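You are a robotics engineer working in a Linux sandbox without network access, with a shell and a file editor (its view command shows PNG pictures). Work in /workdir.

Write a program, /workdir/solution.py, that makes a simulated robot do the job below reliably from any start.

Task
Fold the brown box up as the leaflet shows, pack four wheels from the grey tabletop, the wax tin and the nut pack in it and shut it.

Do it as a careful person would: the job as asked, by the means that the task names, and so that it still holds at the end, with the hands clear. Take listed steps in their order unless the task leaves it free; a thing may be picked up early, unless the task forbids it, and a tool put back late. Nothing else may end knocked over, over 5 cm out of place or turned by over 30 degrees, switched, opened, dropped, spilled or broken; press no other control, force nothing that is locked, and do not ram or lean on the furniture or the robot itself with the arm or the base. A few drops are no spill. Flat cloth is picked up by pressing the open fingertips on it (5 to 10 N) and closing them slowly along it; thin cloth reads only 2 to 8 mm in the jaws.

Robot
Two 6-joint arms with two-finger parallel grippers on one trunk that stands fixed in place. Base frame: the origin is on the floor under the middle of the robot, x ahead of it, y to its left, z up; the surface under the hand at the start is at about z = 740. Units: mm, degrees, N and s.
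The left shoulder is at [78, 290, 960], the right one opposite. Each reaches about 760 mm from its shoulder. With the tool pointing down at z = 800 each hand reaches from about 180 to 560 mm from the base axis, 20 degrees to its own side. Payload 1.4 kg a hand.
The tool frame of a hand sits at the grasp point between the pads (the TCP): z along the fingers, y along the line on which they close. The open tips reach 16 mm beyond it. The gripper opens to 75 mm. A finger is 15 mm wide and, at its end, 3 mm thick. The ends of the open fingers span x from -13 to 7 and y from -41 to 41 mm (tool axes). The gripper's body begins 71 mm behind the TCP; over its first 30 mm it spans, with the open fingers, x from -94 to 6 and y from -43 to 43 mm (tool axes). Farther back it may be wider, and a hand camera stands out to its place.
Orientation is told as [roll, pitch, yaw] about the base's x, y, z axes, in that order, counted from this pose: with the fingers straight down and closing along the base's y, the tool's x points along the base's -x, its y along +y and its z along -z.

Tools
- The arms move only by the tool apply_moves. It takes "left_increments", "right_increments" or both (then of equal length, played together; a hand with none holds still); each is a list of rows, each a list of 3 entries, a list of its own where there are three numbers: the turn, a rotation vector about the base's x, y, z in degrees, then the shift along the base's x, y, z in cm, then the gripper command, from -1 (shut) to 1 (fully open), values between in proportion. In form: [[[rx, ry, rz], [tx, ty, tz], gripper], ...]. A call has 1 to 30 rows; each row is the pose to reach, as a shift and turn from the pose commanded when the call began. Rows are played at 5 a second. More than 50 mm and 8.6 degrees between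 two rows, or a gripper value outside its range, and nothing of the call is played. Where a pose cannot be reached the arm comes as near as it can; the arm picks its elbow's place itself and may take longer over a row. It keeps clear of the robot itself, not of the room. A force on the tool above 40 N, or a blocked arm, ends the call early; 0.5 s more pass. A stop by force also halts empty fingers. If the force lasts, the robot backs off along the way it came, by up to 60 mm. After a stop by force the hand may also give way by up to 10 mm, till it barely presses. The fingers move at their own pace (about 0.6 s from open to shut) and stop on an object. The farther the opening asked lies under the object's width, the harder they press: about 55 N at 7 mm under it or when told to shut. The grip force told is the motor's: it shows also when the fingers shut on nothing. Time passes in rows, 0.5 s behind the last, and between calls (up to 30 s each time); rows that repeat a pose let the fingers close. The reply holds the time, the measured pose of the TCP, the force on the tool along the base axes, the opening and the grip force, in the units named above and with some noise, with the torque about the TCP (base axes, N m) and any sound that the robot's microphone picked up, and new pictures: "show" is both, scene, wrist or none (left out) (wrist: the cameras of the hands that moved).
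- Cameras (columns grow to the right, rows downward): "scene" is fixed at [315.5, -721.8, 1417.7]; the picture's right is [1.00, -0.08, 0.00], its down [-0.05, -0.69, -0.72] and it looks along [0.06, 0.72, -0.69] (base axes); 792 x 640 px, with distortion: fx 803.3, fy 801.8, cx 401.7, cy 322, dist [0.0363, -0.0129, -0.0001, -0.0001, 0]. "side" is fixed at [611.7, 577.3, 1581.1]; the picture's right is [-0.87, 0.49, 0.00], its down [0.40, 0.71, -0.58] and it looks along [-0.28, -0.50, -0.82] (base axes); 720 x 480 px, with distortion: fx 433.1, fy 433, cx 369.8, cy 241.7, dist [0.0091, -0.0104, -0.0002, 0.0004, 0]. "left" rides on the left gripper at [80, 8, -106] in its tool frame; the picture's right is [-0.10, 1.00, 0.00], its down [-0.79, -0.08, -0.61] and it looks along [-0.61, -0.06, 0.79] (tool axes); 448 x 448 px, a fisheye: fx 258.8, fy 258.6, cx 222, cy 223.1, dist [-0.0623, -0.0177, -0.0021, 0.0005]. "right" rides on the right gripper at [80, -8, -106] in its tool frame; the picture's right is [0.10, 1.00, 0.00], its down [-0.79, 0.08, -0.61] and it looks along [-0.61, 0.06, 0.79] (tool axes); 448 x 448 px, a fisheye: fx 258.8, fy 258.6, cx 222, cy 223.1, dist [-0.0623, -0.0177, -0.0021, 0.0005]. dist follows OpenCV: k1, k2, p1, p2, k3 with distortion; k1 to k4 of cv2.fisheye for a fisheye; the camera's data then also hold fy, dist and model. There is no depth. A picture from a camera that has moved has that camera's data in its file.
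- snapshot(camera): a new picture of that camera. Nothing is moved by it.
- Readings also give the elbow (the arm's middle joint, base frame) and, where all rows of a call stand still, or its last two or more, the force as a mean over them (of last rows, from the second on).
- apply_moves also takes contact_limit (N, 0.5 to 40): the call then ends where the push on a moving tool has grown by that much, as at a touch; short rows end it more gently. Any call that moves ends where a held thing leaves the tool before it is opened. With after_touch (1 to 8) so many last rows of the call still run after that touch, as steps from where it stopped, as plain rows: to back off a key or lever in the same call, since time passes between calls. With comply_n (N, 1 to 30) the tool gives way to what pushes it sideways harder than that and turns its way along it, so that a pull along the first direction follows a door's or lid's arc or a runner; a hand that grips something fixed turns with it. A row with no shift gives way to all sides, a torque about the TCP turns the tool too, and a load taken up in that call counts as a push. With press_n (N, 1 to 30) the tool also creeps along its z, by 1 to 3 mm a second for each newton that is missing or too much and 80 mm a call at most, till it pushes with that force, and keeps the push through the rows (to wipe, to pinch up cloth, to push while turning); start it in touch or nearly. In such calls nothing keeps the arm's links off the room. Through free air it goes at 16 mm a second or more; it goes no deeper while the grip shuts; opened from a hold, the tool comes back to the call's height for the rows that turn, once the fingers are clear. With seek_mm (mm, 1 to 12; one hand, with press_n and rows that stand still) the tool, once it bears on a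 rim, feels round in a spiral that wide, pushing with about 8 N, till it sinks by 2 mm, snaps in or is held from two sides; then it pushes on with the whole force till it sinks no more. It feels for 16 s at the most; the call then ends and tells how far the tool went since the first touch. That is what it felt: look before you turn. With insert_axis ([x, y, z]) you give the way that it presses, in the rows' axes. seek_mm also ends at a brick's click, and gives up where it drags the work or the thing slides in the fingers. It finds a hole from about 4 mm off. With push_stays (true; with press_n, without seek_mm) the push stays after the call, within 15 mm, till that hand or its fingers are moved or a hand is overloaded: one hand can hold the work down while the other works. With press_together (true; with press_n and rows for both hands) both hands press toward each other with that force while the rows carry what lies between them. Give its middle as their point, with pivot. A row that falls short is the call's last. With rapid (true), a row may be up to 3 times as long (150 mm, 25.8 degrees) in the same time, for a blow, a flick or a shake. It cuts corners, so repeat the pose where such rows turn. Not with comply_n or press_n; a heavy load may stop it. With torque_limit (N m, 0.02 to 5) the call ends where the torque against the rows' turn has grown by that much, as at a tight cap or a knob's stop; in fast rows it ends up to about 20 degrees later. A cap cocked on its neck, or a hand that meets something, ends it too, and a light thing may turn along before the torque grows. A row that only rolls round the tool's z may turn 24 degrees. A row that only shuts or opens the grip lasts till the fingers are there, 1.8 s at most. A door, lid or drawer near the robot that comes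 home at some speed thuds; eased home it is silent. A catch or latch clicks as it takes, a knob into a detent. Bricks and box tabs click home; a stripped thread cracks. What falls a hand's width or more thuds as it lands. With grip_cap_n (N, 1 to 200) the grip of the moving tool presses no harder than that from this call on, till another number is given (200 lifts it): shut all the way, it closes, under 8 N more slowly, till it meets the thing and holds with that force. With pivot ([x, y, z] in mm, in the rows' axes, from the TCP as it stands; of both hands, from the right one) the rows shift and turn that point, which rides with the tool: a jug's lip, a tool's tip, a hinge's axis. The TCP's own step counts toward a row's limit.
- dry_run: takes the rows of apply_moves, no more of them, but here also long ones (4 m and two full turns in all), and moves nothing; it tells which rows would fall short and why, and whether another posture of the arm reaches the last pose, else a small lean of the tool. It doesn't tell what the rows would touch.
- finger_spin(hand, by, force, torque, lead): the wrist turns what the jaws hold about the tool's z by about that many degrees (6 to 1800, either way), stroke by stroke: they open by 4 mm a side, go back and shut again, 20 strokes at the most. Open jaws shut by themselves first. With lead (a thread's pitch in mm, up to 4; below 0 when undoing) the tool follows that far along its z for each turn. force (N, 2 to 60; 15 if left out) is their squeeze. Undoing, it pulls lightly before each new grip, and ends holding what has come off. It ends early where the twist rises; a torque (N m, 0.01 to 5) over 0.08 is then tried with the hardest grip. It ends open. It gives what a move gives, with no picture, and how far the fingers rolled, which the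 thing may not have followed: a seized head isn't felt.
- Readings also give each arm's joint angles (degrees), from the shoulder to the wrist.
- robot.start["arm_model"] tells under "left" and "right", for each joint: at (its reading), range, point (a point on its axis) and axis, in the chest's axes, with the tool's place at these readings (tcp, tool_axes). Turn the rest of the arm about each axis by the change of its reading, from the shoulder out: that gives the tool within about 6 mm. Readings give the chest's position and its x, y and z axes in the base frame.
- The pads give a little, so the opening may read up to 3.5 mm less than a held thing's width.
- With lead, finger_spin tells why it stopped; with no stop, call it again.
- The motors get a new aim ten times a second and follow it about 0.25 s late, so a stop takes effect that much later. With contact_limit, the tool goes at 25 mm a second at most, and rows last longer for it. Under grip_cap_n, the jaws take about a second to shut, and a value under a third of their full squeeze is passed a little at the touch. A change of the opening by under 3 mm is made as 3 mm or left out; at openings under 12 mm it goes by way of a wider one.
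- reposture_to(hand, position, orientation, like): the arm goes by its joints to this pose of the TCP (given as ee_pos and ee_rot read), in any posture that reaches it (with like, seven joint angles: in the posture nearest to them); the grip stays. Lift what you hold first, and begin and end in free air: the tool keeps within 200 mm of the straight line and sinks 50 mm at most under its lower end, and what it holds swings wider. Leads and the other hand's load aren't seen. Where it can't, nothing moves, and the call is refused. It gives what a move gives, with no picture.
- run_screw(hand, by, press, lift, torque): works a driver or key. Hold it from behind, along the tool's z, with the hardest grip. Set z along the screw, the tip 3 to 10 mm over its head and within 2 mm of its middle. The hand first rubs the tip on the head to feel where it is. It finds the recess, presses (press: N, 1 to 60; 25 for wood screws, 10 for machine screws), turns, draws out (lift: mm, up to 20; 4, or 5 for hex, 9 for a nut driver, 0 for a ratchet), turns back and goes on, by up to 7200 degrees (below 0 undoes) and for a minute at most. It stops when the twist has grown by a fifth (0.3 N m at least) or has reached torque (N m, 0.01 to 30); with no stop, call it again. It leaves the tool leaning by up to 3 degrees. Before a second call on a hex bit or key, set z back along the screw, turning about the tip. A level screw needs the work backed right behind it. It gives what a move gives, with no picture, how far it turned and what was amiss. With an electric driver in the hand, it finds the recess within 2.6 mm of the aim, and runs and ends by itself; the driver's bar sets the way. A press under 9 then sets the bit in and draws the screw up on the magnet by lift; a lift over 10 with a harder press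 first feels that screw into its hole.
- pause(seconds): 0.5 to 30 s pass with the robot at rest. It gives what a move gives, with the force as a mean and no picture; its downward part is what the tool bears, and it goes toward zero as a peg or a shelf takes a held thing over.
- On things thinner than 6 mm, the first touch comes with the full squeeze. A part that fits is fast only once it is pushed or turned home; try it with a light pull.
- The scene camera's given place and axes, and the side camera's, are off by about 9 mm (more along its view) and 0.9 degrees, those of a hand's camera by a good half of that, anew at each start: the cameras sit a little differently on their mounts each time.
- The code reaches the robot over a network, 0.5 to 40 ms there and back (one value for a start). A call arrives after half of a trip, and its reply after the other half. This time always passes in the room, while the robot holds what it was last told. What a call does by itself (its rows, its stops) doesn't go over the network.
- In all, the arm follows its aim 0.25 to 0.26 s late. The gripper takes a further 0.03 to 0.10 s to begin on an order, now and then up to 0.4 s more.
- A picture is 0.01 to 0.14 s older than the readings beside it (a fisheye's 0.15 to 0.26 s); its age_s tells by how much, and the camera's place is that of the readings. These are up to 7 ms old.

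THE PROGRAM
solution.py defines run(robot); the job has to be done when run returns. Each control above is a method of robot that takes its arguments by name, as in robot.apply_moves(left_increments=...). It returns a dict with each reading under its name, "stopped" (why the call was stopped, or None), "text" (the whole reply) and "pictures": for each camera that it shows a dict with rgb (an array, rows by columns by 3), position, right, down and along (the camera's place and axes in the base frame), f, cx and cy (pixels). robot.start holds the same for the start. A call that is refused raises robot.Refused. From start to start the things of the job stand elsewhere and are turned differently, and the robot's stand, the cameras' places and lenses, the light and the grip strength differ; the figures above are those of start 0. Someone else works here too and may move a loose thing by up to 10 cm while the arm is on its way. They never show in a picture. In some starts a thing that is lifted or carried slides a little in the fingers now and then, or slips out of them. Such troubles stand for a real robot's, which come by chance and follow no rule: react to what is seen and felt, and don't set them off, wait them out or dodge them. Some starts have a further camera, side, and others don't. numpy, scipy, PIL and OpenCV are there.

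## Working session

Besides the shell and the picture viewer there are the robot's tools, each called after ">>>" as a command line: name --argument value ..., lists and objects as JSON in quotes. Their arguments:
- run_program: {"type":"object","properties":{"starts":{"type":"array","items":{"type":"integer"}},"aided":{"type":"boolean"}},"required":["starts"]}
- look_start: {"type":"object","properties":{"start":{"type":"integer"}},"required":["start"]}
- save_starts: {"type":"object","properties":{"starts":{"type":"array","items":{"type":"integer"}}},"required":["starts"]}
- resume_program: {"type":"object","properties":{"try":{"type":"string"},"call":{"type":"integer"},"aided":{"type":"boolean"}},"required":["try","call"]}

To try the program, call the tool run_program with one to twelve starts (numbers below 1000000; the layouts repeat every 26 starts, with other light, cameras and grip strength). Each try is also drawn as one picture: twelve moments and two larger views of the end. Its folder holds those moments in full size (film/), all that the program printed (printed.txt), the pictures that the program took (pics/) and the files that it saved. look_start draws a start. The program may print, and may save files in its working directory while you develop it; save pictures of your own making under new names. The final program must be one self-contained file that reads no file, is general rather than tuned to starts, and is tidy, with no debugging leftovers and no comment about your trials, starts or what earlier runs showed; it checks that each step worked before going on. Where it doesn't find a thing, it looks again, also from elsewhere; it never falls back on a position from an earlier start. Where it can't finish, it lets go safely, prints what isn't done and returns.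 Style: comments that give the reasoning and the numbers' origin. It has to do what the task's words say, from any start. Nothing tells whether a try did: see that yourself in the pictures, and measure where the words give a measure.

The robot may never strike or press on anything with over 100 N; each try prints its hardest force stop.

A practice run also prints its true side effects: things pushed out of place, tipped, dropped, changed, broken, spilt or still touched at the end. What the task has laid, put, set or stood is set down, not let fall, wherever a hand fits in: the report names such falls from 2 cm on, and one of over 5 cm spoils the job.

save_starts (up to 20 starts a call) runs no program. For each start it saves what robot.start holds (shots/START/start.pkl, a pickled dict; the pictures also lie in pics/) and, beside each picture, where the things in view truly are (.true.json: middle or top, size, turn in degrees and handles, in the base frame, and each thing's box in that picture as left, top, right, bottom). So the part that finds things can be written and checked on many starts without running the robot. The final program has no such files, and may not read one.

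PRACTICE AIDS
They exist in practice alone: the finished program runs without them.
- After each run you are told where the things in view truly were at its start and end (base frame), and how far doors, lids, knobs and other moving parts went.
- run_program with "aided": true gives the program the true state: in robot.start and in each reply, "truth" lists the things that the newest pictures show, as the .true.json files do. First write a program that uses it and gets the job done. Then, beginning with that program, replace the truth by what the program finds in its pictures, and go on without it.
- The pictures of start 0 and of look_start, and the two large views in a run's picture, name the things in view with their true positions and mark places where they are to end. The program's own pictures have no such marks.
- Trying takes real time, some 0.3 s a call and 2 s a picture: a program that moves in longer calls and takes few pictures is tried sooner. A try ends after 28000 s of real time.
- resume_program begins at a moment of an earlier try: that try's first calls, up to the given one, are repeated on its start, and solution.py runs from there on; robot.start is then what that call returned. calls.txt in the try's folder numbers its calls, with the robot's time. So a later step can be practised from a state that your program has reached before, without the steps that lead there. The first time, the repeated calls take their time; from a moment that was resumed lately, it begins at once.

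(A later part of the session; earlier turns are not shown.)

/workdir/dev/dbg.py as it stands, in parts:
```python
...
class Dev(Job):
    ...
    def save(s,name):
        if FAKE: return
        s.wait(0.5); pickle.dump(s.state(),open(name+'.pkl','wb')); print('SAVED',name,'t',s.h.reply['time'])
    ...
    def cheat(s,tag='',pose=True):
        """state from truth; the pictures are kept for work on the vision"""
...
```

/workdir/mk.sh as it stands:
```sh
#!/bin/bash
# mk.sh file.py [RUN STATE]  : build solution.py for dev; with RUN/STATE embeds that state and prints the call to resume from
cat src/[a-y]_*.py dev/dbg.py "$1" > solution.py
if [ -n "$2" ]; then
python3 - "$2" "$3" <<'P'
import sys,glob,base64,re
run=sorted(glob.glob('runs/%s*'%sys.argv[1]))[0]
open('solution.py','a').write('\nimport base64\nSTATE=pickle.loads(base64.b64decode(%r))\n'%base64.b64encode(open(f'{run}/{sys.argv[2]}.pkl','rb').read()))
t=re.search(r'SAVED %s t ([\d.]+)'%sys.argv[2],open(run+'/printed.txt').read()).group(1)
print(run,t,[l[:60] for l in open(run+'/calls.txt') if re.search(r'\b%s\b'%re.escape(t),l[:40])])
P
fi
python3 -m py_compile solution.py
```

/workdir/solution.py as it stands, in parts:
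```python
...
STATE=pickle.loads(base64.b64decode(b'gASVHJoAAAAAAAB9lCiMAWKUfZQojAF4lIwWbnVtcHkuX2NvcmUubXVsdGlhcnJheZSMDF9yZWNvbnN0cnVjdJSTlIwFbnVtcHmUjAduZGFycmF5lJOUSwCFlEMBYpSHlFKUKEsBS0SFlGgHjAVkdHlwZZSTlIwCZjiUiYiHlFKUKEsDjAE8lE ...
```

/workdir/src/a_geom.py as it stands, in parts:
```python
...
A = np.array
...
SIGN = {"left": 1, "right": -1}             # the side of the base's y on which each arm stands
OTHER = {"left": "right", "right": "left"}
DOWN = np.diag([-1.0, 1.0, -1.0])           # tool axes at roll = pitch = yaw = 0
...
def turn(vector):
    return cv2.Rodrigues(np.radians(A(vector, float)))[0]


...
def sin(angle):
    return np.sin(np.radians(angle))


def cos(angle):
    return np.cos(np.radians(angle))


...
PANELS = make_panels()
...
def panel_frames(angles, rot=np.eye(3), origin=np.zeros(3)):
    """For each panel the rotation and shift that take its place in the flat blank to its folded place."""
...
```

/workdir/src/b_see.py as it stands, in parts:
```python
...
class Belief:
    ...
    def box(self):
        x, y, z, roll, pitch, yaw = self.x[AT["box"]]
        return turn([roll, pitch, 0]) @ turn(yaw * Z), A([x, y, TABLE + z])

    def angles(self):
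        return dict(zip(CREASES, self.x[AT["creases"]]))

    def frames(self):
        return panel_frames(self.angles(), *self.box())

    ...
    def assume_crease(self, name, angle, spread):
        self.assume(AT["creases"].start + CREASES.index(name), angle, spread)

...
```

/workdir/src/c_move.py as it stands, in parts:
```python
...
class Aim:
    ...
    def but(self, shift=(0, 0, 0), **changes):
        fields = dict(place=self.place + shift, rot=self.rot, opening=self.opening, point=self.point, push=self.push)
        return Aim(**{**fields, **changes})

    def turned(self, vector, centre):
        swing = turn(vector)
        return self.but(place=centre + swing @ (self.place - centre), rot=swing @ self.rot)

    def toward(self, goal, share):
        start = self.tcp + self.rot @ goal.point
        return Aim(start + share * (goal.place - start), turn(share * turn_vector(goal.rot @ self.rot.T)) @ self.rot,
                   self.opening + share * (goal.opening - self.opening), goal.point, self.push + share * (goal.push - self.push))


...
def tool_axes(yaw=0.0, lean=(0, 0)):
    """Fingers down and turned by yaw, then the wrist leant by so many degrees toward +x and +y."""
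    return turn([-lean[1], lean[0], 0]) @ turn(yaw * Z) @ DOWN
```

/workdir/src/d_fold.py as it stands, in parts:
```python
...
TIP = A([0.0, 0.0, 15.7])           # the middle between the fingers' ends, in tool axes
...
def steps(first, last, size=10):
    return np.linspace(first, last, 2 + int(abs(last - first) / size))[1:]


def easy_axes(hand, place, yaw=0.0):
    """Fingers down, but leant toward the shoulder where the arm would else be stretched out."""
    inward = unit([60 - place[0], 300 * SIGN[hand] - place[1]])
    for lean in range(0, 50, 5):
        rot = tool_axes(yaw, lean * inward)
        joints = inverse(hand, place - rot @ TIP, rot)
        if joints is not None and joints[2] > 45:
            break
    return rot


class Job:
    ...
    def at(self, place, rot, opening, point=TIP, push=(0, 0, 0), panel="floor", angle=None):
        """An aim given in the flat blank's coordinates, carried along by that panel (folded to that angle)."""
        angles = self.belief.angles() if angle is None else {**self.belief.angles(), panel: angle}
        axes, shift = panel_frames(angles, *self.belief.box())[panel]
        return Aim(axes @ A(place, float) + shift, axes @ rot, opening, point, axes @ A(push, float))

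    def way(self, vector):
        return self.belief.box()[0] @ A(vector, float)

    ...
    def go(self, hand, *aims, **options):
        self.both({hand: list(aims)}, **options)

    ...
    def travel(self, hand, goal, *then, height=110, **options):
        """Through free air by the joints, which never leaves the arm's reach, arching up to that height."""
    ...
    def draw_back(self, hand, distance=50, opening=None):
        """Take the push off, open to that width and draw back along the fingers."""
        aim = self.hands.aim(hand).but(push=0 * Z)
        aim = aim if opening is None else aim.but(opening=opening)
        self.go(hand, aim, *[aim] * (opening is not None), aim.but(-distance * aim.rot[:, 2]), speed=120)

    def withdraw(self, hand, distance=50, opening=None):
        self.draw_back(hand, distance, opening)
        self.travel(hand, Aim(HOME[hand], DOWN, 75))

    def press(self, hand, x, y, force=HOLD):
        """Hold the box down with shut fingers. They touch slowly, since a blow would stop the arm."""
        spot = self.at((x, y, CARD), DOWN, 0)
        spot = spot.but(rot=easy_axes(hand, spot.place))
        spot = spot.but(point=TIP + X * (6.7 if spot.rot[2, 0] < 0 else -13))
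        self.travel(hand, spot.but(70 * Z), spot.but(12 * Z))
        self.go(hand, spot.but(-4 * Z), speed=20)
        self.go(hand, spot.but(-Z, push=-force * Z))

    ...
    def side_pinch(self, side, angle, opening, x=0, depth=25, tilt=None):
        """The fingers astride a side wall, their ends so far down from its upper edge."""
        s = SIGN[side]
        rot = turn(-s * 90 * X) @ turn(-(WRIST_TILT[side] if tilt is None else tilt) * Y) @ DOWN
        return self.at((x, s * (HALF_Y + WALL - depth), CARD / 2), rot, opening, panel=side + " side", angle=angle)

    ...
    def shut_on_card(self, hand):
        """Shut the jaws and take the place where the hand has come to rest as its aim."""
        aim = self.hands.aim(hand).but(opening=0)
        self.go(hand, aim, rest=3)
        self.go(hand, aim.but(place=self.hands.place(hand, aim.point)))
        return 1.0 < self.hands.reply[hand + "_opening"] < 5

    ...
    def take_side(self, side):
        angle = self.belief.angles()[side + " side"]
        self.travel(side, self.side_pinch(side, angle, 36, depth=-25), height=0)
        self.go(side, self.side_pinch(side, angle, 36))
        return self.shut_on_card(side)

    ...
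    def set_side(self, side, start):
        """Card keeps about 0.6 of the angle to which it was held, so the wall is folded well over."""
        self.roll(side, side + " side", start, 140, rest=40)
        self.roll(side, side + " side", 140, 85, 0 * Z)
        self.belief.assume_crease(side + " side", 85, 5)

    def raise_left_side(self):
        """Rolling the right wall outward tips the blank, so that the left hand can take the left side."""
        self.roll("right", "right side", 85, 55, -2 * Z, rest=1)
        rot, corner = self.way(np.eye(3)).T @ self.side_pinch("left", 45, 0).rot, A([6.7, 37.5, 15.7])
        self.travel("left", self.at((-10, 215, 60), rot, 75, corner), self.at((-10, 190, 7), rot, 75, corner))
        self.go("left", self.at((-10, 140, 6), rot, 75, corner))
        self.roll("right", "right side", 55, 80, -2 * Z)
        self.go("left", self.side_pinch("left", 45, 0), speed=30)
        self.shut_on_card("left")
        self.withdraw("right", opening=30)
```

>>> resume_program --try "030_start24" --call 69 --aided true

```text
start 24: the program ran to its end; ended at 137 s after 9 calls; force stops 0; side effects: none; picture: runs/031_start24/film.png
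truly, at the start (base frame, mm): brown box middle [340.0, -43.0, 742.0], turned -83.0 degrees; wheel middle [318.0, 181.0, 754.0], turned -80.0 degrees; brown box inside top [341.0, -42.0, 743.0], turned -83.0 degrees; wheel middle [361.0, 320.0, 754.0], turned -74.0 degrees; wheel middle [463.0, 341.0, 754.0], turned -44.0 degrees; wheel middle [414.0, 187.0, 754.0], turned -52.0 degrees; wax tin middle [570.0, -275.0, 753.0], turned -9.0 degrees; nut pack middle [399.0, -339.0, 751.0], turned -177.0 degrees; brown box front wall middle [234.0, -56.0, 741.0], turned to 0.0 degrees (shut 90.0, open 0.0); brown box wall top middle [206.0, -59.0, 741.0], turned to 0.0 degrees (shut 90.0, open 0.0); brown box inner wall middle [179.0, -62.0, 741.0], turned to 0.0 degrees (shut 90.0, open 0.0); brown box right front ear middle [250.0, -191.0, 742.0], turned to 0.0 degrees (shut 90.0, open 0.0); brown box right side middle [356.0, -178.0, 742.0], turned to -0.0 degrees (shut 90.0, open 0.0); brown box left front ear middle [216.0, 79.0, 742.0], turned to 0.0 degrees (shut 90.0, open 0.0); brown box left side middle [323.0, 93.0, 742.0], turned to -0.0 degrees (shut 90.0, open 0.0); brown box back wall middle [445.0, -29.0, 742.0], turned to -0.0 degrees (shut 90.0, open 0.0)
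truly, at the end (base frame, mm): brown box middle [388.0, -56.0, 742.0], turned -90.0 degrees; wheel middle [318.0, 181.0, 754.0], turned -80.0 degrees; brown box inside top [390.0, -56.0, 743.0], turned -90.0 degrees; wheel middle [361.0, 320.0, 754.0], turned -74.0 degrees; wheel middle [463.0, 341.0, 754.0], turned -44.0 degrees; wheel middle [414.0, 187.0, 754.0], turned -52.0 degrees; wax tin middle [570.0, -275.0, 753.0], turned -9.0 degrees; nut pack middle [399.0, -339.0, 751.0], turned -177.0 degrees; brown box left front ear middle [280.0, 79.0, 742.0], turned to 0.7 degrees (shut 90.0, open 0.0); brown box left side middle [387.0, 80.0, 742.0], turned to 0.2 degrees (shut 90.0, open 0.0); brown box right front ear middle [281.0, -176.0, 765.0], turned to -1.0 degrees (shut 90.0, open 0.0); brown box right side middle [389.0, -175.0, 765.0], turned to 72.8 degrees (shut 90.0, open 0.0); brown box left back ear middle [493.0, 81.0, 742.0], turned to 0.5 degrees (shut 90.0, open 0.0); brown box right back ear middle [494.0, -174.0, 765.0], turned to 1.3 degrees (shut 90.0, open 0.0); brown box front wall middle [282.0, -57.0, 742.0], turned to 0.2 degrees (shut 90.0, open 0.0); brown box wall top middle [254.0, -57.0, 742.0], turned to -0.0 degrees (shut 90.0, open 0.0)
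truly, parts that move: brown box front wall turns from 90 (shut) to 0 (open) degrees: 0 at the start, 0 to 0.2 on the way, 0.2 at the end; brown box wall top turns from 90 (shut) to 0 (open) degrees: 0 at the start, 0 to 0 on the way, -0 at the end; brown box inner wall turns from 90 (shut) to 0 (open) degrees: 0 at the start, 0 to 0 on the way, -0 at the end; brown box right front ear turns from 90 (shut) to 0 (open) degrees: 0 at the start, -6.8 to 0 on the way, -1 at the end; brown box right side turns from 90 (shut) to 0 (open) degrees: -0 at the start, -0 to 139.1 on the way, 72.8 at the end; brown box left front ear turns from 90 (shut) to 0 (open) degrees: 0 at the start, 0 to 0.7 on the way, 0.7 at the end; brown box left side turns from 90 (shut) to 0 (open) degrees: -0 at the start, -0 to 0.2 on the way, 0.2 at the end; brown box back wall turns from 90 (shut) to 0 (open) degrees: -0 at the start, -0.9 to 0.5 on the way, -0 at the end
run:939 r -1,-114,30 d -1,-0,-1 F -1,1,-2 w2 box=385,-55,744,0,1 sR=85 
run:939 r -1,-120,33 d -2,-2,-2 F 3,1,-0 w2 box=383,-57,745,1,1 sR=70 
run:939 r -1,-124,33 d -3,-2,-2 F 0,-0,1 w2 box=383,-55,747,0,1 sR=60 
run:939 r -1,-127,33 d -4,-1,-4 F -2,1,1 w2 box=382,-55,748,1,2 sR=50 
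run:939 r -1,-130,33 d -1,-2,-4 F -1,1,1 w2 box=385,-55,751,1,2 sR=40 
run:939 r -1,-132,32 d 0,-2,-5 F -1,1,1 w2 box=387,-54,754,1,1 sR=31 
run:940 r -1,-114,25 d 1,0,1 F -2,-1,2 w2 box=388,-56,742,0,0 sR=85 
withdraw:772 r -14,-118,74 d 1,-0,1 F -1,-1,-2 w30 box=388,-56,742,0,0 sR=73 
withdraw:773 r -98,-325,221 d 0,-0,1 F 1,0,-1 w75 box=388,-56,742,0,0 sR=73
```

```bash
cd /workdir
python3 - <<'E'
s=open('src/d_fold.py').read()
i=s.index('    def raise_left_side')
s=s[:i]+'''    def tip_box(self, hand, angle, x):
        """Pitch the box about a line across it, by the pinched wall. Returns the aims that lower it again."""
        aim = self.hands.aim(hand).but(push=0 * Z)
        aims = [aim.turned(self.way(Y) * a, self.at((x, 0, 0), DOWN, 0).place) for a in np.linspace(0, angle, 4)]
        self.go(hand, *aims, rest=1)
        return aims[::-1]

    def raise_left_side(self):
        """The right hand tips the blank's front up, so that the left hand's lower finger gets under the left side."""
        lower = self.tip_box("right", 10, 150)
        rot, corner = self.way(np.eye(3)).T @ self.side_pinch("left", 45, 0).rot, A([6.7, 37.5, 15.7])
        self.travel("left", self.at((-45, 215, 60), rot, 75, corner), self.at((-45, 190, 7), rot, 75, corner))
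        self.go("left", self.at((-45, 140, 6), rot, 75, corner))
        self.go("right", *lower)
        self.go("left", self.side_pinch("left", 45, 0, -35), speed=30)
        self.shut_on_card("left")
        self.withdraw("right", opening=30)
'''
open('src/d_fold.py','w').write(s)
E
cat > dev/e6.py <<'E'
def run(robot):
    d=Dev(robot,STATE); d.trace=2
    d.raise_left_side(); d.save('left')
    d.set_side('left',45); d.withdraw('left',opening=30); d.cheat('sides'); d.save('sides')
E
./mk.sh dev/e6.py 030 set; python3 dev/fake.py
```

```text
runs/030_start24 121.6 ['69 121.6 s pause\n']
fake done, t=37
```

>>> resume_program --try "030_start24" --call 69 --aided true

```text
start 24: the program ran to its end; ended at 164 s after 21 calls; force stops 0; side effects: none; picture: runs/032_start24/film.png
truly, at the start (base frame, mm): brown box middle [340.0, -43.0, 742.0], turned -83.0 degrees; wheel middle [318.0, 181.0, 754.0], turned -80.0 degrees; brown box inside top [341.0, -42.0, 743.0], turned -83.0 degrees; wheel middle [361.0, 320.0, 754.0], turned -74.0 degrees; wheel middle [463.0, 341.0, 754.0], turned -44.0 degrees; wheel middle [414.0, 187.0, 754.0], turned -52.0 degrees; wax tin middle [570.0, -275.0, 753.0], turned -9.0 degrees; nut pack middle [399.0, -339.0, 751.0], turned -177.0 degrees; brown box front wall middle [234.0, -56.0, 741.0], turned to 0.0 degrees (shut 90.0, open 0.0); brown box wall top middle [206.0, -59.0, 741.0], turned to 0.0 degrees (shut 90.0, open 0.0); brown box inner wall middle [179.0, -62.0, 741.0], turned to 0.0 degrees (shut 90.0, open 0.0); brown box right front ear middle [250.0, -191.0, 742.0], turned to 0.0 degrees (shut 90.0, open 0.0); brown box right side middle [356.0, -178.0, 742.0], turned to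 -0.0 degrees (shut 90.0, open 0.0); brown box left front ear middle [216.0, 79.0, 742.0], turned to 0.0 degrees (shut 90.0, open 0.0); brown box left side middle [323.0, 93.0, 742.0], turned to -0.0 degrees (shut 90.0, open 0.0); brown box back wall middle [445.0, -29.0, 742.0], turned to -0.0 degrees (shut 90.0, open 0.0)
truly, at the end (base frame, mm): brown box middle [396.0, -56.0, 742.0], turned -89.0 degrees; wheel middle [318.0, 182.0, 754.0], turned -80.0 degrees; brown box inside top [397.0, -56.0, 743.0], turned -89.0 degrees; wheel middle [361.0, 320.0, 754.0], turned -74.0 degrees; wheel middle [463.0, 341.0, 754.0], turned -44.0 degrees; wheel middle [414.0, 187.0, 754.0], turned -52.0 degrees; wax tin middle [570.0, -275.0, 753.0], turned -9.0 degrees; nut pack middle [399.0, -339.0, 751.0], turned -177.0 degrees; brown box left front ear middle [286.0, 58.0, 766.0], turned to -1.0 degrees (shut 90.0, open 0.0); brown box left side middle [394.0, 59.0, 766.0], turned to 82.2 degrees (shut 90.0, open 0.0); brown box right front ear middle [290.0, -173.0, 766.0], turned to -1.0 degrees (shut 90.0, open 0.0); brown box right side middle [398.0, -171.0, 766.0], turned to 81.8 degrees (shut 90.0, open 0.0); brown box left back ear middle [499.0, 62.0, 766.0], turned to -1.0 degrees (shut 90.0, open 0.0); brown box front wall middle [289.0, -58.0, 742.0], turned to 0.6 degrees (shut 90.0, open 0.0); brown box wall top middle [262.0, -58.0, 742.0], turned to 0.0 degrees (shut 90.0, open 0.0); brown box right back ear middle [504.0, -168.0, 766.0], turned to 1.3 degrees (shut 90.0, open 0.0)
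truly, parts that move: brown box front wall turns from 90 (shut) to 0 (open) degrees: 0 at the start, 0 to 0.6 on the way, 0.6 at the end; brown box wall top turns from 90 (shut) to 0 (open) degrees: 0 at the start, 0 to 0 on the way, 0 at the end; brown box inner wall turns from 90 (shut) to 0 (open) degrees: 0 at the start, 0 to 0 on the way, -0 at the end; brown box right front ear turns from 90 (shut) to 0 (open) degrees: 0 at the start, -1 to 0 on the way, -1 at the end; brown box right side turns from 90 (shut) to 0 (open) degrees: -0 at the start, -0 to 89.9 on the way, 81.8 at the end; brown box left front ear turns from 90 (shut) to 0 (open) degrees: 0 at the start, -6.8 to 0.7 on the way, -1 at the end; brown box left side turns from 90 (shut) to 0 (open) degrees: -0 at the start, -0 to 139.2 on the way, 82.2 at the end; brown box back wall turns from 90 (shut) to 0 (open) degrees: -0 at the start, -0 to 2.4 on the way, -0 at the end
tip_box:862 r 5,-114,51 d 3,2,-1 F -1,-0,-0 w2 box=392,-53,766,0,10 sR=86 B=2 
raise_lef:869 l -45,190,7 d 6,-7,10 F -2,1,6 w75 box=393,-53,766,0,10 sR=86 B=2 
raise_lef:870 l -45,140,6 d 1,-0,0 F -2,1,3 w75 box=393,-53,766,0,10 sR=86 
raise_lef:871 r -1,-114,25 d 2,1,1 F 2,-0,0 w2 box=390,-56,750,0,4 sR=90 
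raise_lef:872 l -35,129,19 d 0,-5,5 F -2,-0,2 w3 box=391,-57,746,-1,2 sR=88 sL=40 
raise_lef:873 l -35,129,19 d 0,-5,5 F -2,-1,2 w3 box=391,-57,746,-1,2 sR=88 sL=40 
raise_lef:873 l -35,124,24 d -1,-2,3 F 1,1,-0 w3 box=391,-57,748,-1,3 sR=89 sL=40 
withdraw:772 r -14,-118,74 d 1,-1,0 F 2,1,-2 w30 box=391,-57,747,-1,3 sL=40 sR=82 
withdraw:773 r -98,-325,221 d -1,-1,1 F 1,0,-1 w75 box=391,-57,747,-1,3 sL=40 
SAVED left t 140.5
set_side:854 l -35,88,12 d -3,0,5 F -2,4,5 w3 box=399,-61,741,0,0 feL=-7 sL=139 beL=-7 
set_side:855 l -35,107,27 d -1,0,-1 F 1,-2,-1 w3 box=396,-56,742,1,0 sL=85 
withdraw:772 l -58,111,71 d -0,-0,0 F 2,-2,-1 w30 box=396,-56,742,1,0 sL=82 
withdraw:773 l -91,275,221 d -1,-0,1 F 0,-0,-2 w75 box=396,-56,742,1,0 sL=82 sR=82 
== sides box=[396. -56. 742.   1.   0.] sL=82.0 sR=82.0
   fit [0.8 1.  0.9] [394.7 -55.7  -0.9   0.5]
SAVED sides t 164.3
```

```bash
cd /workdir
cat >> src/d_fold.py <<'E'

    # ----- the ears

    def fold_ear(self, side, end):
        """The inner finger sweeps the ear round, then the jaws fold it nearly flat against its wall."""
        s, name = SIGN[side], f"{side} {end} ear"
        ahead = 1 if end == "back" else -1
        rot = self.side_pinch(side, None, 0, tilt=10 if end == "back" else 25).rot

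        def against(angle, opening, gap=0):
            # A finger touches the ear's upper edge 15 mm behind its end, with its straight or its sloping side.
            point = (6.7 if end == "back" else -28, -s * (opening / 2 + 2), 0.7)
            return self.at((ahead * (78.5 + 40), s * 159, -2 - gap), DOWN, opening, point, panel=name, angle=angle).but(rot=rot)

        start = self.belief.angles()[name]
        self.travel(side, against(start, 70, 12).but(45 * Z), against(start, 70, 12), height=130)
        self.go(side, *[against(a, 70) for a in steps(start, 130)], *[against(a, 6 + 40 * sin(a) + (162 - a)) for a in steps(130, 162)], speed=80, rest=8)
        self.go(side, *[against(a, min(70, 6 + 40 * sin(a) + (162 - a))) for a in steps(162, 80)], speed=120)
        self.go(side, self.hands.aim(side).but(45 * Z), speed=120)
        self.belief.assume_crease(name, 92, 6)
E
cat > dev/e6.py <<'E'
def run(robot):
    d=Dev(robot,STATE); d.trace=2
    for side in ('right','left'):
        d.press(OTHER[side],10,-SIGN[side]*50,10)
        d.fold_ear(side,'front'); d.withdraw(OTHER[side]); d.withdraw(side,0); d.cheat('fe'+side)
    d.save('ears')
E
./mk.sh dev/e6.py 032 sides; python3 dev/fake.py
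```

```text
runs/032_start24 164.3 ['90 164.3 s pause\n']
fold_ear:890 ['right'] {'body': -20}
fold_ear:891 ['right'] {'body': -20}
fold_ear:892 ['right'] {'body': -20}
fold_ear:893 ['right'] {'body': -7}
fold_ear:890 ['left'] {'body': -20}
fold_ear:891 ['left'] {'body': -20}
fold_ear:892 ['left'] {'body': -20}
fold_ear:893 ['left'] {'body': 2}
fake done, t=53
```

```bash
cd /workdir && sed -i 's/tilt=10 if end == "back" else 25/tilt=10 if end == "back" else 5/' src/d_fold.py && ./mk.sh dev/e6.py 032 sides; python3 dev/fake.py
```

```text
runs/032_start24 164.3 ['90 164.3 s pause\n']
fold_ear:890 ['right'] {'body': 7}
fold_ear:891 ['right'] {'body': 9}
fake done, t=50
```

>>> resume_program --try "032_start24" --call 90 --aided true

```text
start 24: the program ran to its end; ended at 220 s after 33 calls; force stops 0; side effects: none; picture: runs/033_start24/film.png
truly, at the start (base frame, mm): brown box middle [340.0, -43.0, 742.0], turned -83.0 degrees; wheel middle [318.0, 181.0, 754.0], turned -80.0 degrees; brown box inside top [341.0, -42.0, 743.0], turned -83.0 degrees; wheel middle [361.0, 320.0, 754.0], turned -74.0 degrees; wheel middle [463.0, 341.0, 754.0], turned -44.0 degrees; wheel middle [414.0, 187.0, 754.0], turned -52.0 degrees; wax tin middle [570.0, -275.0, 753.0], turned -9.0 degrees; nut pack middle [399.0, -339.0, 751.0], turned -177.0 degrees; brown box front wall middle [234.0, -56.0, 741.0], turned to 0.0 degrees (shut 90.0, open 0.0); brown box wall top middle [206.0, -59.0, 741.0], turned to 0.0 degrees (shut 90.0, open 0.0); brown box inner wall middle [179.0, -62.0, 741.0], turned to 0.0 degrees (shut 90.0, open 0.0); brown box right front ear middle [250.0, -191.0, 742.0], turned to 0.0 degrees (shut 90.0, open 0.0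); brown box right side middle [356.0, -178.0, 742.0], turned to -0.0 degrees (shut 90.0, open 0.0); brown box left front ear middle [216.0, 79.0, 742.0], turned to 0.0 degrees (shut 90.0, open 0.0); brown box left side middle [323.0, 93.0, 742.0], turned to -0.0 degrees (shut 90.0, open 0.0); brown box back wall middle [445.0, -29.0, 742.0], turned to -0.0 degrees (shut 90.0, open 0.0)
truly, at the end (base frame, mm): brown box middle [396.0, -56.0, 741.0], turned -89.0 degrees; wheel middle [318.0, 182.0, 754.0], turned -80.0 degrees; brown box inside top [398.0, -56.0, 743.0], turned -89.0 degrees; wheel middle [361.0, 320.0, 754.0], turned -74.0 degrees; wheel middle [463.0, 341.0, 754.0], turned -44.0 degrees; wheel middle [414.0, 187.0, 754.0], turned -52.0 degrees; wax tin middle [570.0, -275.0, 753.0], turned -9.0 degrees; nut pack middle [399.0, -339.0, 751.0], turned -177.0 degrees; brown box left front ear middle [309.0, 29.0, 770.0], turned to 76.0 degrees (shut 90.0, open 0.0); brown box left side middle [394.0, 59.0, 766.0], turned to 82.3 degrees (shut 90.0, open 0.0); brown box right front ear middle [315.0, -143.0, 770.0], turned to 80.6 degrees (shut 90.0, open 0.0); brown box right side middle [398.0, -171.0, 766.0], turned to 82.3 degrees (shut 90.0, open 0.0); brown box left back ear middle [500.0, 61.0, 766.0], turned to -1.0 degrees (shut 90.0, open 0.0); brown box front wall middle [290.0, -58.0, 742.0], turned to 0.5 degrees (shut 90.0, open 0.0); brown box wall top middle [262.0, -58.0, 742.0], turned to 0.0 degrees (shut 90.0, open 0.0); brown box inner wall middle [235.0, -59.0, 742.0], turned to -0.0 degrees (shut 90.0, open 0.0)
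truly, parts that move: brown box front wall turns from 90 (shut) to 0 (open) degrees: 0 at the start, 0 to 0.6 on the way, 0.5 at the end; brown box wall top turns from 90 (shut) to 0 (open) degrees: 0 at the start, 0 to 0 on the way, 0 at the end; brown box inner wall turns from 90 (shut) to 0 (open) degrees: 0 at the start, 0 to 0 on the way, -0 at the end; brown box right front ear turns from 90 (shut) to 0 (open) degrees: 0 at the start, -1 to 148.5 on the way, 80.6 at the end; brown box right side turns from 90 (shut) to 0 (open) degrees: -0 at the start, -0 to 89.9 on the way, 82.3 at the end; brown box left front ear turns from 90 (shut) to 0 (open) degrees: 0 at the start, -6.8 to 140.2 on the way, 76 at the end; brown box left side turns from 90 (shut) to 0 (open) degrees: -0 at the start, -0 to 139.2 on the way, 82.3 at the end; brown box back wall turns from 90 (shut) to 0 (open) degrees: -0 at the start, -0 to 2.4 on the way, 0 at the end
press:780 l 10,50,15 d -2,-1,1 F 1,-1,1 w0 box=396,-56,742,1,0 sL=82 sR=82 
press:781 l 10,50,-1 d -2,-1,6 F 1,0,4 w0 box=396,-56,741,1,0 sL=82 sR=82 
press:782 l 10,50,2 d -2,-1,2 F 1,-2,10 w0 box=396,-56,741,1,0 sL=82 sR=82 
fold_ear:890 r -118,-135,46 d -2,0,-1 F 0,-1,1 w69 box=396,-56,741,1,0 sL=82 sR=82 
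fold_ear:891 r -42,-103,51 d -4,5,2 F -3,-1,3 w18 box=396,-56,741,1,0 feR=148 sL=82 sR=83 
fold_ear:892 r -89,-80,54 d -1,-0,0 F 4,1,-2 w70 box=396,-56,741,1,0 feR=81 sL=82 sR=82 
fold_ear:893 r -89,-80,99 d 0,-0,1 F 0,-1,-3 w70 box=396,-56,741,1,0 sL=82 feR=81 sR=82 
withdraw:772 l 10,50,52 d -1,-2,-0 F 7,-4,-1 w0 box=396,-56,741,1,0 sL=82 feR=81 sR=82 
withdraw:773 l -102,277,221 d -1,-1,1 F 3,-1,0 w75 box=396,-56,741,1,0 feR=81 sR=82 
withdraw:772 r -89,-80,99 d 1,0,1 F 1,-1,-2 w70 box=396,-56,741,1,0 feR=81 sR=82 
withdraw:773 r -107,-323,221 d 0,-0,0 F 2,0,-1 w72 box=396,-56,741,1,0 sL=82 sR=82 feR=81 
== feright box=[396. -56. 741.   1.   0.] sL=82.0 sR=82.0 feR=81.0
   fit [0.8 1.  0.9] [395.  -55.9  -0.9   0.6]
press:780 r 10,-50,15 d -1,0,-1 F -1,-0,1 w0 box=396,-56,741,1,0 sR=82 feR=81 sL=82 
press:781 r 10,-50,-1 d -1,0,6 F 0,-1,5 w0 box=396,-56,741,1,0 sR=82 feR=81 sL=82 
press:782 r 10,-50,2 d -2,-0,2 F -1,-0,8 w0 box=396,-56,741,1,0 sR=82 feR=81 sL=82 
fold_ear:890 l -118,135,46 d -2,1,-2 F 1,0,2 w69 box=396,-56,741,1,0 sR=82 feR=81 sL=82 
fold_ear:891 l -42,104,51 d -5,-6,4 F -3,0,2 w18 box=396,-56,741,1,0 feL=140 sR=82 sL=83 feR=81 
fold_ear:892 l -89,81,55 d -0,1,0 F 2,-2,-0 w70 box=396,-56,741,1,0 feL=76 sR=82 feR=81 sL=82 
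fold_ear:893 l -89,81,100 d 0,0,1 F 0,0,-2 w70 box=396,-56,741,1,0 sR=82 feL=76 feR=81 sL=82 
withdraw:772 r 10,-50,52 d -0,0,-0 F -1,-1,-3 w0 box=396,-56,741,1,0 sR=82 feL=76 feR=81 sL=82 
withdraw:773 r -109,-323,221 d -1,-1,1 F 2,0,-0 w75 box=396,-56,741,1,0 feL=76 sL=82 feR=81 
withdraw:772 l -89,81,100 d 0,-0,1 F 1,1,-1 w70 box=396,-56,741,1,0 feL=76 sL=82 feR=81 
withdraw:773 l -102,277,221 d -1,0,1 F -0,-1,-1 w73 box=396,-56,741,1,0 feL=76 sL=82 feR=81 sR=82 
== feleft box=[396. -56. 741.   1.   0.] feL=76.0 sL=82.0 feR=81.0 sR=82.0
   fit [0.8 1.  0.9] [395.2 -55.7  -0.9   0.5]
SAVED ears t 219.6
```

```bash
cd /workdir
python3 - <<'E'
s=open('src/d_fold.py').read()
s=s.replace('''            # A finger touches the ear's upper edge 15 mm behind its end, with its straight or its sloping side.
            point = (6.7 if end == "back" else -28, -s * (opening / 2 + 2), 0.7)
            return self.at((ahead * (78.5 + 40), s * 159, -2 - gap), DOWN, opening, point, panel=name, angle=angle).but(rot=rot)
''','''            point = (6.7 if end == "back" else -13, -s * (opening / 2 + 1.5), 15.7)
            return self.at((ahead * (78.5 + 40), s * 139, -2 - gap), DOWN, opening, point, panel=name, angle=angle).but(rot=rot)

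        def closing(angle):
            return against(angle, min(70, 6 + 40 * sin(angle) + (176 - angle)))
''')
s=s.replace('''*[against(a, 70) for a in steps(start, 130)], *[against(a, 6 + 40 * sin(a) + (162 - a)) for a in steps(130, 162)], speed=80, rest=8)''','''*[against(a, 70) for a in steps(start, 130)], *map(closing, steps(130, 176)), speed=80, rest=6)''')
s=s.replace('''*[against(a, min(70, 6 + 40 * sin(a) + (162 - a))) for a in steps(162, 80)], speed=120)''','''*map(closing, steps(176, 80)), speed=120)''')
s+='''
    # ----- the front wall

    def raise_front_wall(self):
        """The left hand tips the front up, the right one slips under it, and lifts it while the left holds the floor."""
        self.take_side("left")
        lower = self.tip_box("left", 9, 150)
        rot = turn(45 * X) @ turn(20 * Y) @ DOWN
        self.travel("right", self.at((-160, -165, 50), rot, 0), self.at((-160, -135, 12), rot, 0))
        self.go("right", self.at((-160, -80, 9), rot, 0), speed=100)
        self.go("left", *lower[:-1])
        self.draw_back("left", opening=36)
        self.press("left", 35, 40)

        def under(angle):
            return self.at((-165, -85, -14), DOWN, 0, push=3 * Z, panel="front wall", angle=angle).but(rot=self.way(rot))

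        self.go("right", *map(under, steps(20, 85)), rest=8)
        self.go("right", *[under(a).but(push=0 * Z) for a in steps(85, 35)], speed=100)
        self.draw_back("right")
        self.belief.assume_crease("front wall", 45, 6)

    def roll_front_wall(self):
        rot = tool_axes(90)

        def finger(x, z, opening, push=(0, 0, 0)):
            return self.at((x, -55, z), rot, opening, (0, -opening / 2 - 1.5, 15.7), push)

        start = self.belief.angles()["front wall"]
        up = [finger(-81.5 - 108 * cos(a) - 8, 104 * sin(a) - 18, 20, 3 * X) for a in np.r_[start, steps(start, 90)]]
        self.travel("right", up[0].but(self.way([-12, 0, 50]), push=0 * Z), up[0].but(self.way([-12, 0, 0]), push=0 * Z), height=150)
        self.go("right", *up)
        for g in range(15, 181, 15):
            normal = A([cos(g), 0, -sin(g)])
            x, _, z = A([-81.5 + 6.5 * min(1, g / 90), 0, 51.5]) + 36 * A([sin(g), 0, cos(g)]) - 3 * normal
            self.go("right", finger(x, z, np.clip(x + 90, 45 if g < 90 else 9, 60), (5 if g <= 120 else 0) * normal), speed=50)
'''
open('src/d_fold.py','w').write(s)
E
cat > dev/e6.py <<'E'
def run(robot):
    d=Dev(robot,STATE); d.trace=0
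    for side in ('right','left'):
        d.press(OTHER[side],10,-SIGN[side]*50,10)
        d.fold_ear(side,'front'); d.withdraw(OTHER[side]); d.withdraw(side,0)
    d.cheat('ears'); d.save('ears'); d.trace=2
    d.raise_front_wall(); d.cheat('front'); d.save('front')
    d.roll_front_wall(); d.save('rolled')
E
./mk.sh dev/e6.py 032 sides; python3 dev/fake.py
```

```text
runs/032_start24 164.3 ['90 164.3 s pause\n']
fold_ear:892 ['right'] {'body': 3}
fold_ear:893 ['right'] {'body': 6}
press:782 ['left'] {'table': 5}
roll_front_wall:927 ['right'] {'body': 4}
roll_front_wall:928 ['right'] {'hands': 9}
roll_front_wall:932 ['right'] {'hands': 7}
roll_front_wall:932 ['right'] {'hands': 3}
roll_front_wall:932 ['right'] {'hands': -4}
roll_front_wall:932 ['right'] {'hands': -8}
roll_front_wall:932 ['right'] {'hands': -9}
roll_front_wall:932 ['right'] {'hands': -2}
roll_front_wall:932 ['right'] {'hands': 4}
roll_front_wall:932 ['right'] {'hands': 6}
roll_front_wall:932 ['right'] {'hands': 2}
roll_front_wall:932 ['right'] {'hands': 4}
roll_front_wall:932 ['right'] {'hands': 1}
roll_front_wall:932 ['right'] {'hands': 0}
fake done, t=97
```

```bash
cd /workdir && python3 - <<'E'
s=open('src/d_fold.py').read()
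s=s.replace('def easy_axes(hand, place, yaw=0.0):','def easy_axes(hand, place, yaw=0.0, outward=0.0):')
s=s.replace('rot = tool_axes(yaw, lean * inward)','rot = tool_axes(yaw, lean * inward + [0, SIGN[hand] * outward])')
s=s.replace('easy_axes(hand, spot.place))','easy_axes(hand, spot.place, outward=22))')
s=s.replace('self.press("left", 35, 40)','self.press("left", 40, 50)').replace("self.at((x, -55, z), rot, opening","self.at((x, -70, z), rot, opening")
s=s.replace("        rot = tool_axes(90)\n","        rot = tool_axes(90, (0, -8))\n")
s=s.replace('tilt=10 if end == "back" else 5','tilt=10 if end == "back" else 0')
open('src/d_fold.py','w').write(s)
E
./mk.sh dev/e6.py 032 sides; python3 dev/fake.py
```

```text
runs/032_start24 164.3 ['90 164.3 s pause\n']
press:782 ['left'] {'table': -7}
roll_front_wall:927 ['right'] {'body': 9}
fake done, t=94
```

>>> resume_program --try "032_start24" --call 90 --aided true

```text
start 24: the program crashed; ended at 254 s after 50 calls; force stops 0; side effects: tyre box is still touched; picture: runs/034_start24/film.png
truly, at the start (base frame, mm): brown box middle [340.0, -43.0, 742.0], turned -83.0 degrees; wheel middle [318.0, 181.0, 754.0], turned -80.0 degrees; brown box inside top [341.0, -42.0, 743.0], turned -83.0 degrees; wheel middle [361.0, 320.0, 754.0], turned -74.0 degrees; wheel middle [463.0, 341.0, 754.0], turned -44.0 degrees; wheel middle [414.0, 187.0, 754.0], turned -52.0 degrees; wax tin middle [570.0, -275.0, 753.0], turned -9.0 degrees; nut pack middle [399.0, -339.0, 751.0], turned -177.0 degrees; brown box front wall middle [234.0, -56.0, 741.0], turned to 0.0 degrees (shut 90.0, open 0.0); brown box wall top middle [206.0, -59.0, 741.0], turned to 0.0 degrees (shut 90.0, open 0.0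); brown box inner wall middle [179.0, -62.0, 741.0], turned to 0.0 degrees (shut 90.0, open 0.0); brown box right front ear middle [250.0, -191.0, 742.0], turned to 0.0 degrees (shut 90.0, open 0.0); brown box right side middle [356.0, -178.0, 742.0], turned to -0.0 degrees (shut 90.0, open 0.0); brown box left front ear middle [216.0, 79.0, 742.0], turned to 0.0 degrees (shut 90.0, open 0.0); brown box left side middle [323.0, 93.0, 742.0], turned to -0.0 degrees (shut 90.0, open 0.0); brown box back wall middle [445.0, -29.0, 742.0], turned to -0.0 degrees (shut 90.0, open 0.0)
truly, at the end (base frame, mm): brown box middle [398.0, -28.0, 741.0], turned -89.0 degrees; wheel middle [318.0, 182.0, 754.0], turned -80.0 degrees; brown box inside top [400.0, -28.0, 743.0], turned -89.0 degrees; wheel middle [361.0, 320.0, 754.0], turned -74.0 degrees; wheel middle [463.0, 341.0, 754.0], turned -44.0 degrees; wheel middle [414.0, 187.0, 754.0], turned -52.0 degrees; wax tin middle [570.0, -275.0, 753.0], turned -9.0 degrees; nut pack middle [399.0, -339.0, 751.0], turned -177.0 degrees; brown box back wall middle [504.0, -26.0, 741.0], turned to 0.1 degrees (shut 90.0, open 0.0); brown box left side middle [396.0, 87.0, 766.0], turned to 82.1 degrees (shut 90.0, open 0.0); brown box right front ear middle [293.0, -145.0, 766.0], turned to 1.2 degrees (shut 90.0, open 0.0); brown box left back ear middle [501.0, 89.0, 766.0], turned to -1.0 degrees (shut 90.0, open 0.0); brown box inner wall middle [237.0, -32.0, 742.0], turned to 0.6 degrees (shut 90.0, open 0.0); brown box front wall middle [292.0, -30.0, 742.0], turned to 0.0 degrees (shut 90.0, open 0.0); brown box wall top middle [264.0, -31.0, 742.0], turned to -0.1 degrees (shut 90.0, open 0.0); brown box right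 side middle [400.0, -143.0, 766.0], turned to 82.1 degrees (shut 90.0, open 0.0)
truly, parts that move: brown box front wall turns from 90 (shut) to 0 (open) degrees: 0 at the start, -0.1 to 1 on the way, 0 at the end; brown box wall top turns from 90 (shut) to 0 (open) degrees: 0 at the start, -0.1 to 0.7 on the way, -0.1 at the end; brown box inner wall turns from 90 (shut) to 0 (open) degrees: 0 at the start, 0 to 0.8 on the way, 0.6 at the end; brown box right front ear turns from 90 (shut) to 0 (open) degrees: 0 at the start, -1 to 1.6 on the way, 1.2 at the end; brown box right side turns from 90 (shut) to 0 (open) degrees: -0 at the start, -0 to 128 on the way, 82.1 at the end; brown box left front ear turns from 90 (shut) to 0 (open) degrees: 0 at the start, -1 to 2.1 on the way, 2.1 at the end; brown box left side turns from 90 (shut) to 0 (open) degrees: -0 at the start, -0 to 131.5 on the way, 82.1 at the end; brown box back wall turns from 90 (shut) to 0 (open) degrees: -0 at the start, -0 to 2.5 on the way, 0.1 at the end
L=2 
take_side:842 l -1,115,25 d -0,-0,-0 F -0,1,3 w2 box=401,-52,742,0,0 sL=81 feL=2 
tip_box:862 l 5,115,48 d 0,0,-1 F -2,2,1 w2 box=404,-53,763,0,8 sL=82 feL=2 B=2 
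raise_fro:905 r -160,-135,12 d -3,-1,0 F 0,-1,2 w0 box=404,-53,763,0,8 sL=82 feL=2 B=2 
raise_fro:906 r -160,-80,9 d -1,-5,-1 F 2,-4,-1 w0 box=405,-40,760,0,8 sL=83 feL=2 sR=97 
raise_fro:907 l 1,115,33 d 0,11,-2 F 2,1,-1 w2 box=404,-38,756,1,6 sL=90 feL=2 sR=90 
raise_fro:908 l -21,122,77 d -0,2,0 F 1,-0,-2 w36 box=398,-29,742,1,0 feR=2 sL=82 feL=2 sR=84 
press:780 l 40,50,15 d -1,0,0 F 0,-1,1 w0 box=398,-28,742,1,0 feR=2 sL=82 sR=84 
press:781 l 40,50,-1 d -1,-0,7 F 2,-1,4 w0 box=398,-28,741,1,0 feR=2 sL=82 sR=84 
press:782 l 40,50,2 d -1,2,1 F 2,-1,15 w0 box=398,-28,741,1,0 feR=2 sL=82 sR=84 
raise_fro:914 r -104,-85,83 d 16,2,-2 F -2,0,1 w0 box=398,-28,741,1,0 sL=82 sR=82 feL=2 
raise_fro:915 r -159,-85,37 d -2,-0,-0 F 0,-1,2 w0 box=398,-28,741,1,0 sL=82 sR=82 
raise_fro:916 r -142,-118,70 d 1,0,0 F 0,1,-1 w0 box=398,-28,741,1,0 sL=82 sR=82 feL=2 
== front box=[398. -28. 741.   1.   0.] sL=82.0 sR=82.0 feL=2.0
   fit [0.9 0.9 0.7] [397.4 -28.3  -0.9   0.6]
SAVED front t 248.6
roll_fron:927 r -212,-86,81 d 0,0,0 F 1,-1,1 w19 box=398,-28,741,1,0 sL=82 sR=82  right hand out of reach, approached as far as the arm can: row 21 (row 21: the arm would meet the robot's body; short by 17.0 mm and 6.0 degrees)
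Traceback (most recent call last):
  File "solution.py", line 1007, in run
    d.roll_front_wall(); d.save('rolled')
    ~~~~~~~~~~~~~~~~~^^
  File "solution.py", line 927, in roll_front_wall
    self.travel("right", up[0].but(self.way([-12, 0, 50]), push=0 * Z), up[0].but(self.way([-12, 0, 0]), push=0 * Z), height=150)
    ~~~~~~~~~~~^^^^^^^^^^^^^^^^^^^^^^^^^^^^^^^^^^^^^^^^^^^^^^^^^^^^^^^^^^^^^^^^^^^^^^^^^^^^^^^^^^^^^^^^^^^^^^^^^^^^^^^^^^^^^^^^^^
  File "solution.py", line 763, in travel
    self.go(hand, *route, goal, *then, speed=200, **options)
    ~~~~~~~^^^^^^^^^^^^^^^^^^^^^^^^^^^^^^^^^^^^^^^^^^^^^^^^^
  File "solution.py", line 743, in go
    self.both({hand: list(aims)}, **options)
    ~~~~~~~~~^^^^^^^^^^^^^^^^^^^^^^^^^^^^^^^
  File "solution.py", line 974, in both
    if not ok: raise Unfinished('stop')
               ^^^^^^^^^^^^^^^^^^^^^^^^
<run_path>.Unfinished: stop
```

```bash
cd /workdir
python3 - <<'E'
s=open('src/d_fold.py').read()
s=s.replace('''            point = (6.7 if end == "back" else -13, -s * (opening / 2 + 1.5), 15.7)
            return self.at((ahead * (78.5 + 40), s * 139, -2 - gap), DOWN, opening, point, panel=name, angle=angle).but(rot=rot)
''','''            # The finger meets the ear's upper edge 16 mm behind its end, with its straight or its sloping side.
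            point = (6.7 if end == "back" else -29, -s * (opening / 2 + 2), 0)
            return self.at((ahead * (78.5 + 46), s * 156, -2 - gap), DOWN, opening, point, panel=name, angle=angle).but(rot=rot)
''')
s=s.replace("6 + 40 * sin(angle) + (176 - angle)","6 + 46 * sin(angle) + (176 - angle)")
i=s.index('    def raise_front_wall')
s=s[:i]+'''    def touching(self, aim, panel, frames):
        """The aim shifted along the panel's normal till a finger just lies against its outer face."""
        axes, shift = frames[panel]
        points = (finger_edges(aim.opening) @ aim.rot.T + aim.tcp - shift) @ axes
        over = (points[:, :2] @ PANELS[panel].normals.T <= PANELS[panel].limits).all(1)
        return aim.but(-axes[:, 2] * points[over, 2].max()) if over.any() else aim

    def raise_front_wall(self):
        """The left hand tips the front up, the right one slips under it, and lifts it while the left holds the floor."""
        self.take_side("left")
        lower = self.tip_box("left", 9, 150)
        low = self.at((-160, -80, 9), turn(45 * X) @ turn(20 * Y) @ DOWN, 0)
        self.travel("right", low.but(self.way([0, -85, 40])), low.but(self.way([0, -55, 3])))
        self.go("right", low, speed=100)
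        self.go("left", *lower[:-1])
        self.draw_back("left", opening=36)
        self.press("left", 40, 50)

        def under(angle, rot, y=-85):
            aim = self.at((-166, y, 0), DOWN, 0, push=3 * Z, panel="front wall", angle=angle).but(rot=rot)
            return self.touching(aim, "inner wall", panel_frames({"front wall": angle}, *self.belief.box()))

        self.go("right", *[under(angle, low.rot) for angle in steps(25, 90)])
        upright = low.but(rot=self.way(tool_axes(90, (0, -8))))
        self.go("right", *[under(90, low.toward(upright, share).rot, -85 + 15 * share) for share in np.linspace(0.1, 1, 10)], speed=80)
        self.belief.assume_crease("front wall", 88, 3)

    def roll_front_wall(self):
        rot = tool_axes(90, (0, -8))

        def finger(x, z, opening, push=(0, 0, 0)):
            return self.at((x, -70, z), rot, opening, (0, -opening / 2 - 1.5, 15.7), push)

        for g in range(0, 181, 15):
            normal = A([cos(g), 0, -sin(g)])
            x, _, z = A([-81.5 + 6.5 * min(1, g / 90), 0, 51.5]) + 36 * A([sin(g), 0, cos(g)]) - 3 * normal
            self.go("right", finger(x, z, np.clip(x + 90, 45 if g < 90 else 9, 60), (5 if g <= 120 else 0) * normal), speed=50)
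'''
s=s.replace('''def easy_axes(''','''def finger_edges(opening):
    """Points along the four long edges of both fingers, in tool axes."""
    behind = np.arange(0, 66, 1.5)
    thick = np.interp(behind, [0, 25, 65], [3, 6.5, 23])
    return np.vstack([np.c_[x + 0 * behind, s * (opening / 2 + y * thick), TIP[2] - behind]
                      for x in (6.7, -13 - behind) for y in (0, 1) for s in (1, -1)])


def easy_axes(''')
open('src/d_fold.py','w').write(s)
E
./mk.sh dev/e6.py 032 sides; python3 dev/fake.py
```

```text
runs/032_start24 164.3 ['90 164.3 s pause\n']
press:790 ['left'] {'table': -7}
raise_front_wall:931 ['right'] {'body': -20}
fake done, t=87
```

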